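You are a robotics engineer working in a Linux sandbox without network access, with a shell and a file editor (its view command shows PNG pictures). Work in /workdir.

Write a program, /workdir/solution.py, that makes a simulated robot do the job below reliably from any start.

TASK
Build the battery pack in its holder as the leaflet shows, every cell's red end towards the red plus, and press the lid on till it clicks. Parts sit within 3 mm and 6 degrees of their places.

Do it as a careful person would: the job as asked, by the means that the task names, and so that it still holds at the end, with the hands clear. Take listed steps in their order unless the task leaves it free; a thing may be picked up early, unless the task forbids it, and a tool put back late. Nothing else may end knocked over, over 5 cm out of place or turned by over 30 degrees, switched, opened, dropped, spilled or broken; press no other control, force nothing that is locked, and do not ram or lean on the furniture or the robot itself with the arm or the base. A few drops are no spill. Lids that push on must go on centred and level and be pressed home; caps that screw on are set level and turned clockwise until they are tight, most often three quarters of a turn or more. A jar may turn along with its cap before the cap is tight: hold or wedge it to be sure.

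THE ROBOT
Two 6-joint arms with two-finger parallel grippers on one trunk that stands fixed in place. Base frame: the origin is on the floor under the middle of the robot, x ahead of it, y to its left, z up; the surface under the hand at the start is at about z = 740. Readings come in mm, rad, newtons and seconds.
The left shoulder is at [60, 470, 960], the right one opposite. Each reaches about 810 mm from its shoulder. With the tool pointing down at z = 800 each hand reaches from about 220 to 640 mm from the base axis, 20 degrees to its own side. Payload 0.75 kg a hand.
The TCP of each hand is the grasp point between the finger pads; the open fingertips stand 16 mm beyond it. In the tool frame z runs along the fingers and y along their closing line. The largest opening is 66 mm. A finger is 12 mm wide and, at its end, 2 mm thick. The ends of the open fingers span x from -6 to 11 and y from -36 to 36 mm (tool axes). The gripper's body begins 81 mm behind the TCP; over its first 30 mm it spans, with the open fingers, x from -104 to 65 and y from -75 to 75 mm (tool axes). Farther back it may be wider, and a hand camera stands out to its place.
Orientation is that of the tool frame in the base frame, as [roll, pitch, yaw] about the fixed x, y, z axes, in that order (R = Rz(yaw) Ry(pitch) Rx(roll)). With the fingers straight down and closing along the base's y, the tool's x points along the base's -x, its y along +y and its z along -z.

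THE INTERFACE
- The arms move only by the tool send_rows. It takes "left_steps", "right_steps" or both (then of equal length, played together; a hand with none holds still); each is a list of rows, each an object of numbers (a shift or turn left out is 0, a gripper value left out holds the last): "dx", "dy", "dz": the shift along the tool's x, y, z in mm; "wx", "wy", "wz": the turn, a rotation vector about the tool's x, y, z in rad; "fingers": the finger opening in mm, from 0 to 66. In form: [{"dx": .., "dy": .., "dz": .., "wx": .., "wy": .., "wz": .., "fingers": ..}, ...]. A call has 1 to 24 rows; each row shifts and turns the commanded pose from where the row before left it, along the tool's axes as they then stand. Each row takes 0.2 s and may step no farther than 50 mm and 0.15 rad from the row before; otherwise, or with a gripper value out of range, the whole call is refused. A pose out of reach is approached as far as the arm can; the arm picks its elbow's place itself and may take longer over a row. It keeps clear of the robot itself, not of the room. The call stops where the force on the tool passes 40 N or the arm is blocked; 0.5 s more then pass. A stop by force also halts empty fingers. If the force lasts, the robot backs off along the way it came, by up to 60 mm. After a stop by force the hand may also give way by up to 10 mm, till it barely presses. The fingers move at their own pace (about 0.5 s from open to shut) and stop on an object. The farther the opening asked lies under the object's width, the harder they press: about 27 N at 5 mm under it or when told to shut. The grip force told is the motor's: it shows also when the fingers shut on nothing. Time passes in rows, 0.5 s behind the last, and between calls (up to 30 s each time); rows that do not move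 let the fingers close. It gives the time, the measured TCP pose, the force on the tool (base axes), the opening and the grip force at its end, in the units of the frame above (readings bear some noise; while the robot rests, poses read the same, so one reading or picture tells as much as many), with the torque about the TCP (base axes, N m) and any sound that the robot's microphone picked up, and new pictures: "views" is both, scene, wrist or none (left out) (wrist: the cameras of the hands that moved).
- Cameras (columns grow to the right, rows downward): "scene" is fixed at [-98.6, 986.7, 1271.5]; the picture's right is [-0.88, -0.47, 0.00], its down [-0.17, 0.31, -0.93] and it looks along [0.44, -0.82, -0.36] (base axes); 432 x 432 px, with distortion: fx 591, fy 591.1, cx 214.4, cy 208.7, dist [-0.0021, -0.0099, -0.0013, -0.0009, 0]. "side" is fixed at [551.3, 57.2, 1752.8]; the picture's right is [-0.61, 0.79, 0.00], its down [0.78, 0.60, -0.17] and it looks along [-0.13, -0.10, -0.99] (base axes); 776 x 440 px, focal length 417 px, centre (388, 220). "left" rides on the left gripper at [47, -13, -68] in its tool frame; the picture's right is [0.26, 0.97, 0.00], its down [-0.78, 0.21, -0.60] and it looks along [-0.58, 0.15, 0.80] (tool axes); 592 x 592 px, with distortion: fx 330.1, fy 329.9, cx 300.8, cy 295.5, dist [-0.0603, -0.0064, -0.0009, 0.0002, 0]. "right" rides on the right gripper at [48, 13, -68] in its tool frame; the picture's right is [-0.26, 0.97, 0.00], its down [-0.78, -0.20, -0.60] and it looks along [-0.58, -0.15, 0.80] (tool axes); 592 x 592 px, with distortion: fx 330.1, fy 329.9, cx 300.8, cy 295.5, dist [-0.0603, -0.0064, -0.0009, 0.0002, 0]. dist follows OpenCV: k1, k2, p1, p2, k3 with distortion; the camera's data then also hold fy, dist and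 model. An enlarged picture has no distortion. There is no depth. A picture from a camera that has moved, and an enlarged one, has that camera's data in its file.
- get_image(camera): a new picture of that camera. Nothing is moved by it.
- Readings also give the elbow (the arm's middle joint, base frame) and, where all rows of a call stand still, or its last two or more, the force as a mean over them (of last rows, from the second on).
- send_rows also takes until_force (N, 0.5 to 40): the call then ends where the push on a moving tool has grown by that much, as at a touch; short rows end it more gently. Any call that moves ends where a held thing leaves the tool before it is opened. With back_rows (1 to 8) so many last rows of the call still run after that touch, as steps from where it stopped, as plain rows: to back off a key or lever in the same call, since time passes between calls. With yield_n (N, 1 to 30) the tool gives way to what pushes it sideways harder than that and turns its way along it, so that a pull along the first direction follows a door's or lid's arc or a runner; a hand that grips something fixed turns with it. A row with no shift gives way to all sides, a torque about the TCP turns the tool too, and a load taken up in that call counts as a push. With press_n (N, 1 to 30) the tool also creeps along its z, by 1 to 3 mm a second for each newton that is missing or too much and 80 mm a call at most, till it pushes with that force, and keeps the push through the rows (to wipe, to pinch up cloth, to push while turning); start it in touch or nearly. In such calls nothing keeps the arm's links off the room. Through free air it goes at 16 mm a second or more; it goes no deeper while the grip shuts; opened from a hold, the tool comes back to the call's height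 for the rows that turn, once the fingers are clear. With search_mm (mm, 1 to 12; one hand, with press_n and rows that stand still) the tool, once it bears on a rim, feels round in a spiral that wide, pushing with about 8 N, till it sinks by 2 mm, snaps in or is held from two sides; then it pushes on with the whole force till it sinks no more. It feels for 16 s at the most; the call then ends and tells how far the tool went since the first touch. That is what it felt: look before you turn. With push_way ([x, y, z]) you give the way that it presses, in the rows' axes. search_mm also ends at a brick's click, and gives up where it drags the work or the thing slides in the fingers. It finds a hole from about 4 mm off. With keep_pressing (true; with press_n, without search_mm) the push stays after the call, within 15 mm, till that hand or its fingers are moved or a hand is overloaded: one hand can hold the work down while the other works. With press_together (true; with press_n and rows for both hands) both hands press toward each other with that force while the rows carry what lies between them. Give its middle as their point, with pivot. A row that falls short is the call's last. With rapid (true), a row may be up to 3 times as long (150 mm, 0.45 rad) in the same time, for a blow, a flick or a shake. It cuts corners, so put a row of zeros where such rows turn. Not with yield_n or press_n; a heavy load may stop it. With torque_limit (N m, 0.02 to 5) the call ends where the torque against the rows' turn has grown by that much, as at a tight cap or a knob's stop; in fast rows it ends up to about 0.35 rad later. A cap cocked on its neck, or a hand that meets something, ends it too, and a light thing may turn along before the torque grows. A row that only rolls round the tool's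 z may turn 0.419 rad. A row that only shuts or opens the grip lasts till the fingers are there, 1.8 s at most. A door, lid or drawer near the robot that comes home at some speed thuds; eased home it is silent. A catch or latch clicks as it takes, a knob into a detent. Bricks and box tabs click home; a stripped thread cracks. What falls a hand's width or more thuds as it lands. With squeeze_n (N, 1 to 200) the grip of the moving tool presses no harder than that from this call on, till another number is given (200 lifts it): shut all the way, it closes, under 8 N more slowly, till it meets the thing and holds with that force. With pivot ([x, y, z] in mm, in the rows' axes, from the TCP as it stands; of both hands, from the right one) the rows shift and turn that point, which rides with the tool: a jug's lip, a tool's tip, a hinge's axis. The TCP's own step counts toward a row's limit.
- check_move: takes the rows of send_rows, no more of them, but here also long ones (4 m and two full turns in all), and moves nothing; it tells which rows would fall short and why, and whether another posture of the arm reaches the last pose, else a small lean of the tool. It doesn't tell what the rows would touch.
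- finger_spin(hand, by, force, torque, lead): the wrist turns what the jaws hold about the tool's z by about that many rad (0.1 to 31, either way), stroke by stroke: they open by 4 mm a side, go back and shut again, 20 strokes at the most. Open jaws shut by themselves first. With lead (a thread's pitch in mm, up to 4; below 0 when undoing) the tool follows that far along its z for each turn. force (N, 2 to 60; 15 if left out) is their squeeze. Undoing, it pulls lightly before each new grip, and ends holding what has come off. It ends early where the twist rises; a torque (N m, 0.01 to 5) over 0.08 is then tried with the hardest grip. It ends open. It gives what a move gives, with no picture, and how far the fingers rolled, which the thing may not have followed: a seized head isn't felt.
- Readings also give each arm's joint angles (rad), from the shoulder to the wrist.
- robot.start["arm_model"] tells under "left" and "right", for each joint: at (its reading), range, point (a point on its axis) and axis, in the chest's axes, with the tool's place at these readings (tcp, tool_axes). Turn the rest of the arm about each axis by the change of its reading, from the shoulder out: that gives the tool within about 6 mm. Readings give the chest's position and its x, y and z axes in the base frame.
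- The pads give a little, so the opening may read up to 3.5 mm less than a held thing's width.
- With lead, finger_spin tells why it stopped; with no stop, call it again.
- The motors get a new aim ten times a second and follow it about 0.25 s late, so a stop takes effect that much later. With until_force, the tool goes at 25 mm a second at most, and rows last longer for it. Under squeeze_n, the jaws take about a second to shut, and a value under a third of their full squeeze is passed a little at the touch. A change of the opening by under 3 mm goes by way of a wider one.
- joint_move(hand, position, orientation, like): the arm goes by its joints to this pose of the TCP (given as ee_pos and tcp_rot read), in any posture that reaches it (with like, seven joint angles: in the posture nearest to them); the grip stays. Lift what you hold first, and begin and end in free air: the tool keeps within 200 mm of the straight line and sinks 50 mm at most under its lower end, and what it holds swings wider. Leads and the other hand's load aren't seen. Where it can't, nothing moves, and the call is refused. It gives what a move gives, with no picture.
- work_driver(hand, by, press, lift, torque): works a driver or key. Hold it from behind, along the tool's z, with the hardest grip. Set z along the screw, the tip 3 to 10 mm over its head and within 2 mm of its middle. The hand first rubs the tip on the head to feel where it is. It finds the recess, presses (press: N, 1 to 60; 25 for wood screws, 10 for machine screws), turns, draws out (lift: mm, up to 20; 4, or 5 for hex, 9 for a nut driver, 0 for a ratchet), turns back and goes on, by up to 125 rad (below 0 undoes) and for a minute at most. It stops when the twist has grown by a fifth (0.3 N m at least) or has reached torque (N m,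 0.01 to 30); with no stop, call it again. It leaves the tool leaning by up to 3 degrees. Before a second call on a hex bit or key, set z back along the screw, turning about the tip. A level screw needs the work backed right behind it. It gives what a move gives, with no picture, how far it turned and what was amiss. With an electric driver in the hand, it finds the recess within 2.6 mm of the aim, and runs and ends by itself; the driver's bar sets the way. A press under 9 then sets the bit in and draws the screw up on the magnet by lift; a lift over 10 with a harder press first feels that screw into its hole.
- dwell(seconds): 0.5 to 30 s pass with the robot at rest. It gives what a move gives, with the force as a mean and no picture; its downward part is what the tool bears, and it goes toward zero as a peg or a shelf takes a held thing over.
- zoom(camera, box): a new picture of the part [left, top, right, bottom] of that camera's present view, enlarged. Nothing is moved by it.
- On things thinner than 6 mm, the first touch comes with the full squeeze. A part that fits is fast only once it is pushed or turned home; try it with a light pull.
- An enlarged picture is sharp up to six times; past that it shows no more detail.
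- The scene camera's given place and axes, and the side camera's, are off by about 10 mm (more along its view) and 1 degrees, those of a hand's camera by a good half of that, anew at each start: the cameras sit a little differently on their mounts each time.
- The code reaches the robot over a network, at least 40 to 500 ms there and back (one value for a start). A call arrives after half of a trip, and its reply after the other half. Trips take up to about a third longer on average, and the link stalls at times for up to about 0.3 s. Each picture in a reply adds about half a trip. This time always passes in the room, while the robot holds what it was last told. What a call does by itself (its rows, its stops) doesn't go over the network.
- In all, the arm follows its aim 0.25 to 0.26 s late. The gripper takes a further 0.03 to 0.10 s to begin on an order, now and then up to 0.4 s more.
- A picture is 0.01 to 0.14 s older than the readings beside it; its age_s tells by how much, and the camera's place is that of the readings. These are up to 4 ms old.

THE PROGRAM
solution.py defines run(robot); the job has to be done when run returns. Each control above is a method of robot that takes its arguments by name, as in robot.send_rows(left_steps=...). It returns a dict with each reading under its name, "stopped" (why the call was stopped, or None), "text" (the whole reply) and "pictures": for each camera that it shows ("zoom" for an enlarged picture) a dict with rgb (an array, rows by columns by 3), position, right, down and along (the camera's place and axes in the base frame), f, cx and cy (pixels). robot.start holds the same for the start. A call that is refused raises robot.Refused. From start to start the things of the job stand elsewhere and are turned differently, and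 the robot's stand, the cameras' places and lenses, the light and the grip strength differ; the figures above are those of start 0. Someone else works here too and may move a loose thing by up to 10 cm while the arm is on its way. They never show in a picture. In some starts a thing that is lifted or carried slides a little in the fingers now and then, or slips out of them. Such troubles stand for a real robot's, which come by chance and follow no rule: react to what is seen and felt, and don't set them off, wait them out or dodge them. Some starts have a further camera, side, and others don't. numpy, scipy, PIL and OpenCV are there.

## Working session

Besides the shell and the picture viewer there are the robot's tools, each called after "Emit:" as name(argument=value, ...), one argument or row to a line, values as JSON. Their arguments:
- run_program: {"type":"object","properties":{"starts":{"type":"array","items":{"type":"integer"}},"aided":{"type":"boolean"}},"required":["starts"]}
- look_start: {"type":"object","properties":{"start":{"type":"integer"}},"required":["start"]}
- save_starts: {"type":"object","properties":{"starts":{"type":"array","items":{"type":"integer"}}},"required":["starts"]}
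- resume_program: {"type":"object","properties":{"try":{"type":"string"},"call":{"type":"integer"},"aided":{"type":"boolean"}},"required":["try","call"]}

Start 0 reads:
t: 0.0
left_ee_pos: [344.9, 80.2, 1031.6]
left_tcp_rot: [3.13, -0.007, 3.141]
left_force: [-0.5, -0.2, -0.1]
left_moment: [0.01, 0.0, 0.01]
left_opening: 65.9
left_gripper_force: 0.1
left_joint angles: [0.939, 0.463, 0.0, 1.011, 0.0, 1.682, 0.939]
left_elbow: [170.1, 318.9, 1201.8]
right_ee_pos: [425.5, -326.1, 1039.5]
right_tcp_rot: [-3.14, -0.009, -3.14]
right_force: [-0.4, 0.6, -0.7]
right_moment: [-0.01, -0.03, 0.0]
right_opening: 65.9
right_gripper_force: 0.1
right_joint angles: [0.375, 0.119, 0.0, 1.491, 0.0, 1.541, 0.372]
right_elbow: [148.0, -435.1, 1251.0]
chest position: [0.0, 0.2, 960.1]
chest axes: [[1.0, 0.0, 0.0], [0.0, 1.0, 0.0], [0.0, 0.0, 1.0]]
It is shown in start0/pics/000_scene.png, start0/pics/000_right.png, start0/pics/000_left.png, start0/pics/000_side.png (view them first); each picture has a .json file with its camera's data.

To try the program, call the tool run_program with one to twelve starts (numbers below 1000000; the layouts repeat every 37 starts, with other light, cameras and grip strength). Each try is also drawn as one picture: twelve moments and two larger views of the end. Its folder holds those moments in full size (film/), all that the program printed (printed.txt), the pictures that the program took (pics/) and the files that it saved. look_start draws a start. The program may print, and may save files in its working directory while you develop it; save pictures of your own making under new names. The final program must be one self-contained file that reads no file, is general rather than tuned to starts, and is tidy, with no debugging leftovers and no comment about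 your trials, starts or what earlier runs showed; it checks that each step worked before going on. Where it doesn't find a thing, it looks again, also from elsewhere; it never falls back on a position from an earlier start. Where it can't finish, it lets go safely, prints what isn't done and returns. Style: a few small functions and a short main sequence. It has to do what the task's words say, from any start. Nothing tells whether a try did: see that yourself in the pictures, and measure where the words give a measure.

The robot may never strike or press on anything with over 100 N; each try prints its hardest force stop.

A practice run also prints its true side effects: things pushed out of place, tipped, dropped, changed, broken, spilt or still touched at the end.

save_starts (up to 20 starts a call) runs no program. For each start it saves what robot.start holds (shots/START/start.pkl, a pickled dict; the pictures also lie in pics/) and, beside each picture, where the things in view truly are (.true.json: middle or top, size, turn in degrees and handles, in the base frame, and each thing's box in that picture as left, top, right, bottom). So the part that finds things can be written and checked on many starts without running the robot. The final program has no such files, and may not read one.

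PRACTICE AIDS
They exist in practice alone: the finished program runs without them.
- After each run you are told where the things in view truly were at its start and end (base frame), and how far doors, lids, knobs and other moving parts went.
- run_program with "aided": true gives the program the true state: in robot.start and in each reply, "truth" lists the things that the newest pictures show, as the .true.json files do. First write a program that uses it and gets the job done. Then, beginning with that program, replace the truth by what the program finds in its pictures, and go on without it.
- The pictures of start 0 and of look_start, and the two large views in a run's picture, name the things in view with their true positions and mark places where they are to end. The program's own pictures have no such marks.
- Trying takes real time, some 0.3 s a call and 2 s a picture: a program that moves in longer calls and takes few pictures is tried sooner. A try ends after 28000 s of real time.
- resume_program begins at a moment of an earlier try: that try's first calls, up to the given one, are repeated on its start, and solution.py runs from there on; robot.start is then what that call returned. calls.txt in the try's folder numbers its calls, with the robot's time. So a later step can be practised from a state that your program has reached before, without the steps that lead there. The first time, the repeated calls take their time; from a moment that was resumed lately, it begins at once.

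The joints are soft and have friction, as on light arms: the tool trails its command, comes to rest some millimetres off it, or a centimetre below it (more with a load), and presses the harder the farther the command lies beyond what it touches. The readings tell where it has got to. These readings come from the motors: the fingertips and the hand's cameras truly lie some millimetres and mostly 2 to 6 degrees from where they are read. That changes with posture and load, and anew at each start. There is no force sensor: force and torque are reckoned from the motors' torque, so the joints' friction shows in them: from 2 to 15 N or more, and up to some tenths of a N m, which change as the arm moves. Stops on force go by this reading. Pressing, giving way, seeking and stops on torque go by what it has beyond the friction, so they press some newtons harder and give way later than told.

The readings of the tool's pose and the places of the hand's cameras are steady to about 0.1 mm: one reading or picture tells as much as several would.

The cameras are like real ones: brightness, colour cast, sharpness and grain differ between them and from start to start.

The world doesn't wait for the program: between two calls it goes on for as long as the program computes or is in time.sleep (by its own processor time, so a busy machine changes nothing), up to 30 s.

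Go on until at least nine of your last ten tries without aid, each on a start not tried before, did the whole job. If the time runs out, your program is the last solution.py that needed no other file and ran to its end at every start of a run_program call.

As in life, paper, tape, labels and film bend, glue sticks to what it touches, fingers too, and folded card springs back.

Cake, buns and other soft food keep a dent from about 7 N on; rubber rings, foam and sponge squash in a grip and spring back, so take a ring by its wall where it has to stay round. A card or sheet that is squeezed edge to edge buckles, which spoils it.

```bash
cd /workdir; ls -laR . | head -50; cat start0/pics/*.json; nproc; free -g; python3 -V; pip list 2>/dev/null
```

```text
.:
total 16
drwxr-xr-x  4 agent agent 4096 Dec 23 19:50 .
drwxr-xr-x 22 root  root  4096 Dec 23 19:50 ..
drwxr-xr-x  2 agent agent 4096 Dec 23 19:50 pics
drwxr-xr-x  3 agent agent 4096 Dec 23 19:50 start0

./pics:
total 8
drwxr-xr-x 2 agent agent 4096 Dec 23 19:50 .
drwxr-xr-x 4 agent agent 4096 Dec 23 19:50 ..

./start0:
total 12
drwxr-xr-x 3 agent agent 4096 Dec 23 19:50 .
drwxr-xr-x 4 agent agent 4096 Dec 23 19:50 ..
drwxr-xr-x 2 agent agent 4096 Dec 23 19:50 pics

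./start0/pics:
total 1832
drwxr-xr-x 2 agent agent   4096 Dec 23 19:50 .
drwxr-xr-x 3 agent agent   4096 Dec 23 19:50 ..
-rw-r--r-- 1 agent agent    273 Jan  1  1970 000_left.json
-rw-r--r-- 1 agent agent 423040 Jan  1  1970 000_left.png
-rw-r--r-- 1 agent agent    279 Jan  1  1970 000_right.json
-rw-r--r-- 1 agent agent 534374 Jan  1  1970 000_right.png
-rw-r--r-- 1 agent agent    276 Jan  1  1970 000_scene.json
-rw-r--r-- 1 agent agent 307630 Jan  1  1970 000_scene.png
-rw-r--r-- 1 agent agent    193 Jan  1  1970 000_side.json
-rw-r--r-- 1 agent agent 576431 Jan  1  1970 000_side.png
{"position": [297.1, 66.5, 1098.8], "right": [-0.2559, 0.9666, 0.0136], "down": [0.7797, 0.198, 0.594], "along": [0.5714, 0.1626, -0.8044], "f": 330.1, "cx": 300.8, "cy": 295.5, "fy": 329.9, "dist": [-0.0603, -0.0064, -0.0009, 0.0002, 0], "model": "radial", "age_s": 0.041}{"position": [380.0, -313.4, 1108.6], "right": [0.2538, 0.9673, -0.0036], "down": [0.7806, -0.2026, 0.5913], "along": [0.5712, -0.1529, -0.8064], "f": 330.1, "cx": 300.8, "cy": 295.5, "fy": 329.9, "dist": [-0.0603, -0.0064, -0.0009, 0.0002, 0], "model": "radial", "age_s": 0.047}{"position": [-98.6, 986.7, 1271.5], "right": [-0.881, -0.4731, 0.0], "down": [-0.168, 0.3129, -0.9348], "along": [0.4422, -0.8236, -0.3552], "f": 591.0, "cx": 214.4, "cy": 208.7, "fy": 591.1, "dist": [-0.0021, -0.0099, -0.0013, -0.0009, 0], "model": "radial", "age_s": 0.108}{"position": [551.3, 57.2, 1752.8], "right": [-0.611, 0.7917, 0.0], "down": [0.7803, 0.6022, -0.1686], "along": [-0.1334, -0.103, -0.9857], "f": 416.6, "cx": 388.0, "cy": 220.0, "age_s": 0.118}2
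               total        used        free      shared  buff/cache   available
Mem:               3           0           3           0           0           3
Swap:              0           0           0
Python 3.13.15
```

View /workdir/start0/pics/000_scene.png

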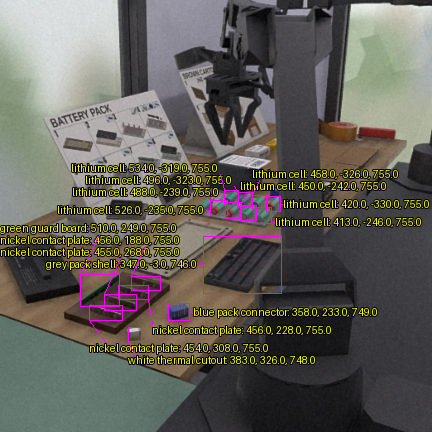

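View /workdir/start0/pics/000_right.png

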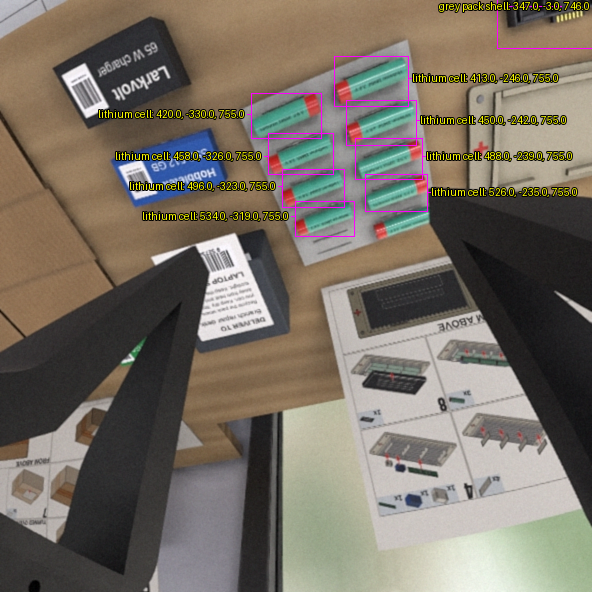

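View /workdir/start0/pics/000_left.png

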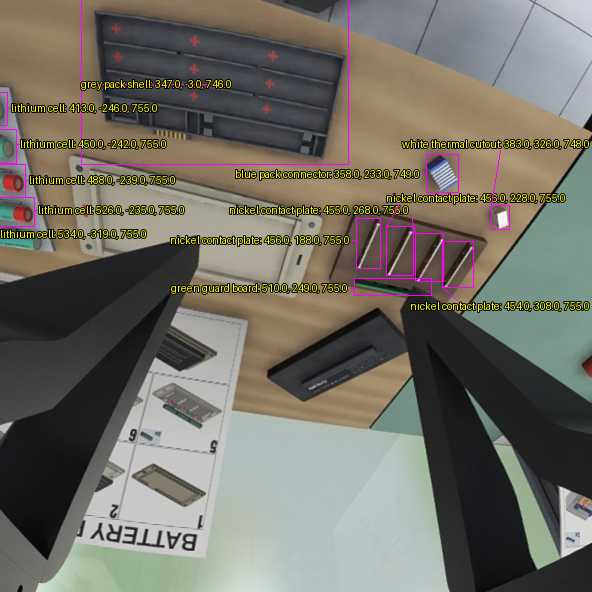

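View /workdir/start0/pics/000_side.png

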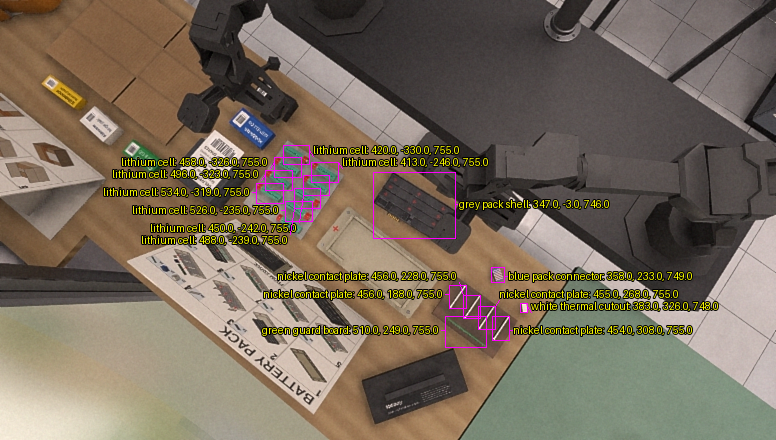

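Emit:
save_starts(
  starts=[0,1,2,3,4,5,6,7,8,9,10,11,12,13,14,15,16,17,18,19],
)

```text
shots/0: start.pkl, pics/000_scene.true.json, pics/000_right.true.json, pics/000_left.true.json, pics/000_side.true.json
shots/1: start.pkl, pics/000_scene.true.json, pics/000_right.true.json, pics/000_left.true.json, pics/000_side.true.json
shots/2: start.pkl, pics/000_scene.true.json, pics/000_right.true.json, pics/000_left.true.json, pics/000_side.true.json
shots/3: start.pkl, pics/000_scene.true.json, pics/000_right.true.json, pics/000_left.true.json, pics/000_side.true.json
shots/4: start.pkl, pics/000_scene.true.json, pics/000_right.true.json, pics/000_left.true.json, pics/000_side.true.json
shots/5: start.pkl, pics/000_scene.true.json, pics/000_right.true.json, pics/000_left.true.json, pics/000_side.true.json
shots/6: start.pkl, pics/000_scene.true.json, pics/000_right.true.json, pics/000_left.true.json, pics/000_side.true.json
shots/7: start.pkl, pics/000_scene.true.json, pics/000_right.true.json, pics/000_left.true.json, pics/000_side.true.json
shots/8: start.pkl, pics/000_scene.true.json, pics/000_right.true.json, pics/000_left.true.json, pics/000_side.true.json
shots/9: start.pkl, pics/000_scene.true.json, pics/000_right.true.json, pics/000_left.true.json, pics/000_side.true.json
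shots/10: start.pkl, pics/000_scene.true.json, pics/000_right.true.json, pics/000_left.true.json, pics/000_side.true.json
shots/11: start.pkl, pics/000_scene.true.json, pics/000_right.true.json, pics/000_left.true.json, pics/000_side.true.json
shots/12: start.pkl, pics/000_scene.true.json, pics/000_right.true.json, pics/000_left.true.json, pics/000_side.true.json
shots/13: start.pkl, pics/000_scene.true.json, pics/000_right.true.json, pics/000_left.true.json, pics/000_side.true.json
shots/14: start.pkl, pics/000_scene.true.json, pics/000_right.true.json, pics/000_left.true.json, pics/000_side.true.json
shots/15: start.pkl, pics/000_scene.true.json, pics/000_right.true.json, pics/000_left.true.json, pics/000_side.true.json
shots/16: start.pkl, pics/000_scene.true.json, pics/000_right.true.json, pics/000_left.true.json, pics/000_side.true.json
shots/17: start.pkl, pics/000_scene.true.json, pics/000_right.true.json, pics/000_left.true.json, pics/000_side.true.json
shots/18: start.pkl, pics/000_scene.true.json, pics/000_right.true.json, pics/000_left.true.json, pics/000_side.true.json
shots/19: start.pkl, pics/000_scene.true.json, pics/000_right.true.json, pics/000_left.true.json, pics/000_side.true.json
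```

Emit:
look_start(
  start=1,
)

```text
t: 0.0
left_ee_pos: [342.7, 89.0, 1033.7]
left_tcp_rot: [3.131, -0.01, 3.141]
left_force: [0.1, -0.8, 0.1]
left_moment: [0.02, -0.01, 0.01]
left_opening: 65.9
left_gripper_force: 0.1
left_joint angles: [0.932, 0.426, 0.0, 1.061, 0.002, 1.669, 0.93]
left_elbow: [166.0, 326.9, 1208.0]
right_ee_pos: [377.5, -180.0, 1009.9]
right_tcp_rot: [-3.133, -0.009, -3.14]
right_force: [-0.5, -0.7, 0.2]
right_moment: [-0.03, 0.02, 0.02]
right_opening: 65.9
right_gripper_force: 0.0
right_joint angles: [0.74, 0.257, 0.0, 1.4, 0.0, 1.497, 0.738]
right_elbow: [159.0, -380.0, 1235.0]
chest position: [0.2, 0.0, 959.9]
chest axes: [[1.0, 0.0, 0.0], [0.0, 1.0, 0.0], [0.0, 0.0, 1.0]]
pictures: runs/002_start1/pics/000_scene.png, runs/002_start1/pics/000_right.png, runs/002_start1/pics/000_left.png, runs/002_start1/pics/000_side.png
```

```bash
cd /workdir; ls shots/0 shots/0/pics; cat shots/0/pics/000_side.true.json; echo; python3 -c "
import pickle
s=pickle.load(open('shots/0/start.pkl','rb'))
for k,v in s.items():
    if k=='pictures':
        for c,p in v.items(): print(c,{a:(b.shape if a=='rgb' else b) for a,b in p.items()})
    else: print(k,v)
"; python3 -c "
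import numpy, scipy, cv2, PIL; print(numpy.__version__, scipy.__version__, cv2.__version__, PIL.__version__)
try:
  import matplotlib; print('mpl')
except Exception as e: print(e)
"; which gcc g++ cc
```

```text
shots/0:
pics
start.pkl

shots/0/pics:
000_left.json
000_left.png
000_left.true.json
000_right.json
000_right.png
000_right.true.json
000_scene.json
000_scene.png
000_scene.true.json
000_side.json
000_side.png
000_side.true.json
{"time_s": 0.0, "things": [{"name": "grey pack shell", "centre": [347.0, -3.0, 746.0], "size": [216.0, 98.0, 13.0], "yaw": -85.0, "tilt": 0, "foot_top_z": [740.0, 753.0], "box": [373, 172, 455, 238]}, {"name": "nickel contact plate", "centre": [454.0, 308.0, 755.0], "size": [3.0, 62.0, 18.0], "yaw": -89.0, "tilt": 0, "foot_top_z": [746.0, 764.0], "box": [492, 316, 509, 340]}, {"name": "nickel contact plate", "centre": [455.0, 268.0, 755.0], "size": [3.0, 62.0, 18.0], "yaw": -89.0, "tilt": 0, "foot_top_z": [746.0, 764.0], "box": [478, 306, 495, 329]}, {"name": "nickel contact plate", "centre": [456.0, 228.0, 755.0], "size": [3.0, 62.0, 18.0], "yaw": -89.0, "tilt": 0, "foot_top_z": [746.0, 764.0], "box": [463, 295, 480, 318]}, {"name": "nickel contact plate", "centre": [456.0, 188.0, 755.0], "size": [3.0, 62.0, 18.0], "yaw": -89.0, "tilt": 0, "foot_top_z": [746.0, 764.0], "box": [449, 285, 466, 308]}, {"name": "green guard board", "centre": [510.0, 249.0, 755.0], "size": [110.0, 3.0, 18.0], "yaw": -89.0, "tilt": 0, "foot_top_z": [746.0, 764.0], "box": [445, 316, 486, 347]}, {"name": "blue pack connector", "centre": [358.0, 233.0, 749.0], "size": [30.0, 18.0, 18.0], "yaw": 56.0, "tilt": 0, "foot_top_z": [740.0, 758.0], "box": [491, 267, 504, 282]}, {"name": "white thermal cutout", "centre": [383.0, 326.0, 748.0], "size": [20.0, 10.0, 17.0],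 "yaw": -137.0, "tilt": 0, "foot_top_z": [740.0, 757.0], "box": [520, 303, 527, 312]}, {"name": "lithium cell", "centre": [413.0, -246.0, 755.0], "size": [65.0, 18.0, 18.0], "yaw": -85.0, "tilt": 9, "foot_top_z": [745.0, 766.0], "box": [311, 162, 338, 182]}, {"name": "lithium cell", "centre": [420.0, -330.0, 755.0], "size": [65.0, 18.0, 18.0], "yaw": 95.0, "tilt": 9, "foot_top_z": [745.0, 766.0], "box": [283, 145, 309, 164]}, {"name": "lithium cell", "centre": [450.0, -242.0, 755.0], "size": [65.0, 18.0, 18.0], "yaw": -85.0, "tilt": 9, "foot_top_z": [745.0, 766.0], "box": [303, 175, 329, 195]}, {"name": "lithium cell", "centre": [458.0, -326.0, 755.0], "size": [65.0, 18.0, 18.0], "yaw": -85.0, "tilt": 9, "foot_top_z": [745.0, 766.0], "box": [274, 157, 301, 177]}, {"name": "lithium cell", "centre": [488.0, -239.0, 755.0], "size": [65.0, 18.0, 18.0], "yaw": 95.0, "tilt": 9, "foot_top_z": [745.0, 766.0], "box": [294, 188, 320, 208]}, {"name": "lithium cell", "centre": [496.0, -323.0, 755.0], "size": [65.0, 18.0, 18.0], "yaw": -85.0, "tilt": 9, "foot_top_z": [745.0, 766.0], "box": [265, 170, 292, 190]}, {"name": "lithium cell", "centre": [526.0, -235.0, 755.0], "size": [65.0, 18.0, 18.0], "yaw": 95.0, "tilt": 9, "foot_top_z": [745.0, 766.0], "box": [285, 201, 312, 221]}, {"name": "lithium cell", "centre": [534.0, -319.0, 755.0], "size": [65.0, 18.0, 18.0], "yaw": -85.0, "tilt": 9, "foot_top_z": [745.0, 766.0], "box": [256, 183, 283, 203]}]}
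stopped None
text t: 0.0
left_ee_pos: [344.9, 80.2, 1031.6]
left_tcp_rot: [3.13, -0.007, 3.141]
left_force: [-0.5, -0.2, -0.1]
left_moment: [0.01, 0.0, 0.01]
left_opening: 65.9
left_gripper_force: 0.1
left_joint angles: [0.939, 0.463, 0.0, 1.011, 0.0, 1.682, 0.939]
left_elbow: [170.1, 318.9, 1201.8]
right_ee_pos: [425.5, -326.1, 1039.5]
right_tcp_rot: [-3.14, -0.009, -3.14]
right_force: [-0.4, 0.6, -0.7]
right_moment: [-0.01, -0.03, 0.0]
right_opening: 65.9
right_gripper_force: 0.1
right_joint angles: [0.375, 0.119, 0.0, 1.491, 0.0, 1.541, 0.372]
right_elbow: [148.0, -435.1, 1251.0]
chest position: [0.0, 0.2, 960.1]
chest axes: [[1.0, 0.0, 0.0], [0.0, 1.0, 0.0], [0.0, 0.0, 1.0]]
t 0.0
left_ee_pos [344.9, 80.2, 1031.6]
left_tcp_rot [3.13, -0.007, 3.141]
left_force [-0.5, -0.2, -0.1]
left_moment [0.01, 0.0, 0.01]
left_opening 65.9
left_gripper_force 0.1
left_joint angles [0.939, 0.463, 0.0, 1.011, 0.0, 1.682, 0.939]
left_elbow [170.1, 318.9, 1201.8]
right_ee_pos [425.5, -326.1, 1039.5]
right_tcp_rot [-3.14, -0.009, -3.14]
right_force [-0.4, 0.6, -0.7]
right_moment [-0.01, -0.03, 0.0]
right_opening 65.9
right_gripper_force 0.1
right_joint angles [0.375, 0.119, 0.0, 1.491, 0.0, 1.541, 0.372]
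right_elbow [148.0, -435.1, 1251.0]
chest position [0.0, 0.2, 960.1]
chest axes [[1.0, 0.0, 0.0], [0.0, 1.0, 0.0], [0.0, 0.0, 1.0]]
scene {'position': array([ -98.6,  986.7, 1271.5]), 'right': array([-0.881 , -0.4731,  0.    ]), 'down': array([-0.168 ,  0.3129, -0.9348]), 'along': array([ 0.4422, -0.8236, -0.3552]), 'f': 591.0, 'cx': 214.4, 'cy': 208.7, 'fy': 591.1, 'dist': array([-0.0021, -0.0099, -0.0013, -0.0009,  0.    ]), 'model': 'radial', 'age_s': 0.108, 'rgb': (432, 432, 3)}
right {'position': array([ 380. , -313.4, 1108.6]), 'right': array([ 0.2538,  0.9673, -0.0036]), 'down': array([ 0.7806, -0.2026,  0.5913]), 'along': array([ 0.5712, -0.1529, -0.8064]), 'f': 330.1, 'cx': 300.8, 'cy': 295.5, 'fy': 329.9, 'dist': array([-0.0603, -0.0064, -0.0009,  0.0002,  0.    ]), 'model': 'radial', 'age_s': 0.047, 'rgb': (592, 592, 3)}
left {'position': array([ 297.1,   66.5, 1098.8]), 'right': array([-0.2559,  0.9666,  0.0136]), 'down': array([0.7797, 0.198 , 0.594 ]), 'along': array([ 0.5714,  0.1626, -0.8044]), 'f': 330.1, 'cx': 300.8, 'cy': 295.5, 'fy': 329.9, 'dist': array([-0.0603, -0.0064, -0.0009,  0.0002,  0.    ]), 'model': 'radial', 'age_s': 0.041, 'rgb': (592, 592, 3)}
side {'position': array([ 551.3,   57.2, 1752.8]), 'right': array([-0.611 ,  0.7917,  0.    ]), 'down': array([ 0.7803,  0.6022, -0.1686]), 'along': array([-0.1334, -0.103 , -0.9857]), 'f': 416.6, 'cx': 388.0, 'cy': 220.0, 'age_s': 0.118, 'rgb': (440, 776, 3)}
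arm_model {'left': {'at': [0.93934, 0.46216, 0.0, 1.01107, -0.00035, 1.6825, 0.93864], 'range': [[-3.05433, 3.05433], [-1.81514, 1.22173], [0.0, 0.0], [0.03491, 3.10669], [-3.05433, 3.05433], [-1.8326, 2.19911], [-3.05433, 3.05433]], 'point': [[60.0, 470.0, -48.0], [60.0, 470.0, 0.0], [60.0, 470.0, 0.0], [170.4, 319.0, 242.0], [287.9, 158.3, 261.5], [346.6, 78.0, 271.2], [345.8, 79.2, 166.5]], 'axis': [[0.0, 0.0, -1.0], [0.8072, 0.5903, 0.0], [0.0, 0.0, 0.0], [0.8072, 0.5903, 0.0], [-0.5874, 0.8034, -0.0975], [0.8072, 0.5903, 0.0004], [0.008, -0.0116, 0.9999]], 'slides': [False, False, False, False, False, False, False], 'tcp': [345.1, 80.3, 71.5], 'tool_axes': [[-1.0, -0.0001, 0.0072], [0.0, 0.9999, 0.0116], [-0.0072, 0.0116, -0.9999]]}, 'right': {'at': [0.3749, 0.11903, 0.0, 1.49051, 0.00087, 1.54113, 0.37176], 'range': [[-3.05433, 3.05433], [-1.81514, 1.22173], [0.0, 0.0], [0.03491, 3.10669], [-3.05433, 3.05433], [-1.8326, 2.19911], [-3.05433, 3.05433]], 'point': [[60.0, -470.0, -48.1], [60.0, -470.0, 0.0], [60.0, -470.0, 0.0], [148.2, -435.3, 290.8], [334.1, -362.1, 283.1], [427.1, -325.6, 279.2], [426.2, -325.8, 174.5]], 'axis': [[0.0, 0.0, 1.0], [-0.3662, 0.9306, 0.0], [0.0, 0.0, 0.0], [-0.3662, 0.9306, 0.0], [0.9299, 0.3659, -0.0387], [-0.3661, 0.9306, 0.0008], [-0.0087, -0.0025, -1.0]], 'slides': [False, False, False, False, False, False, False], 'tcp': [425.5, -326.1, 79.5], 'tool_axes': [[-1.0, -0.0023, 0.0079], [-0.0023, 1.0, -0.0025], [-0.0079, -0.0025, -1.0]]}}
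2.3.5 1.16.1 4.12.0 12.3.0
No module named 'matplotlib'which: no gcc in (/usr/local/sbin:/usr/local/bin:/usr/sbin:/usr/bin:/sbin:/bin)
which: no g++ in (/usr/local/sbin:/usr/local/bin:/usr/sbin:/usr/bin:/sbin:/bin)
which: no cc in (/usr/local/sbin:/usr/local/bin:/usr/sbin:/usr/bin:/sbin:/bin)
```

View /workdir/runs/002_start1/pics/000_side.png

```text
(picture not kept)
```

View /workdir/runs/002_start1/pics/000_left.png

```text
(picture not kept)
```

Emit:
save_starts(
  starts=[20,21,22,23,24,25,26,27,28,29,30,31,32,33,34,35,36],
)

```text
shots/20: start.pkl, pics/000_scene.true.json, pics/000_right.true.json, pics/000_left.true.json, pics/000_side.true.json
shots/21: start.pkl, pics/000_scene.true.json, pics/000_right.true.json, pics/000_left.true.json, pics/000_side.true.json
shots/22: start.pkl, pics/000_scene.true.json, pics/000_right.true.json, pics/000_left.true.json, pics/000_side.true.json
shots/23: start.pkl, pics/000_scene.true.json, pics/000_right.true.json, pics/000_left.true.json, pics/000_side.true.json
shots/24: start.pkl, pics/000_scene.true.json, pics/000_right.true.json, pics/000_left.true.json, pics/000_side.true.json
shots/25: start.pkl, pics/000_scene.true.json, pics/000_right.true.json, pics/000_left.true.json, pics/000_side.true.json
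shots/26: start.pkl, pics/000_scene.true.json, pics/000_right.true.json, pics/000_left.true.json, pics/000_side.true.json
shots/27: start.pkl, pics/000_scene.true.json, pics/000_right.true.json, pics/000_left.true.json, pics/000_side.true.json
shots/28: start.pkl, pics/000_scene.true.json, pics/000_right.true.json, pics/000_left.true.json, pics/000_side.true.json
shots/29: start.pkl, pics/000_scene.true.json, pics/000_right.true.json, pics/000_left.true.json, pics/000_side.true.json
shots/30: start.pkl, pics/000_scene.true.json, pics/000_right.true.json, pics/000_left.true.json, pics/000_side.true.json
shots/31: start.pkl, pics/000_scene.true.json, pics/000_right.true.json, pics/000_left.true.json, pics/000_side.true.json
shots/32: start.pkl, pics/000_scene.true.json, pics/000_right.true.json, pics/000_left.true.json, pics/000_side.true.json
shots/33: start.pkl, pics/000_scene.true.json, pics/000_right.true.json, pics/000_left.true.json, pics/000_side.true.json
shots/34: start.pkl, pics/000_scene.true.json, pics/000_right.true.json, pics/000_left.true.json, pics/000_side.true.json
shots/35: start.pkl, pics/000_scene.true.json, pics/000_right.true.json, pics/000_left.true.json, pics/000_side.true.json
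shots/36: start.pkl, pics/000_scene.true.json, pics/000_right.true.json, pics/000_left.true.json, pics/000_side.true.json
```

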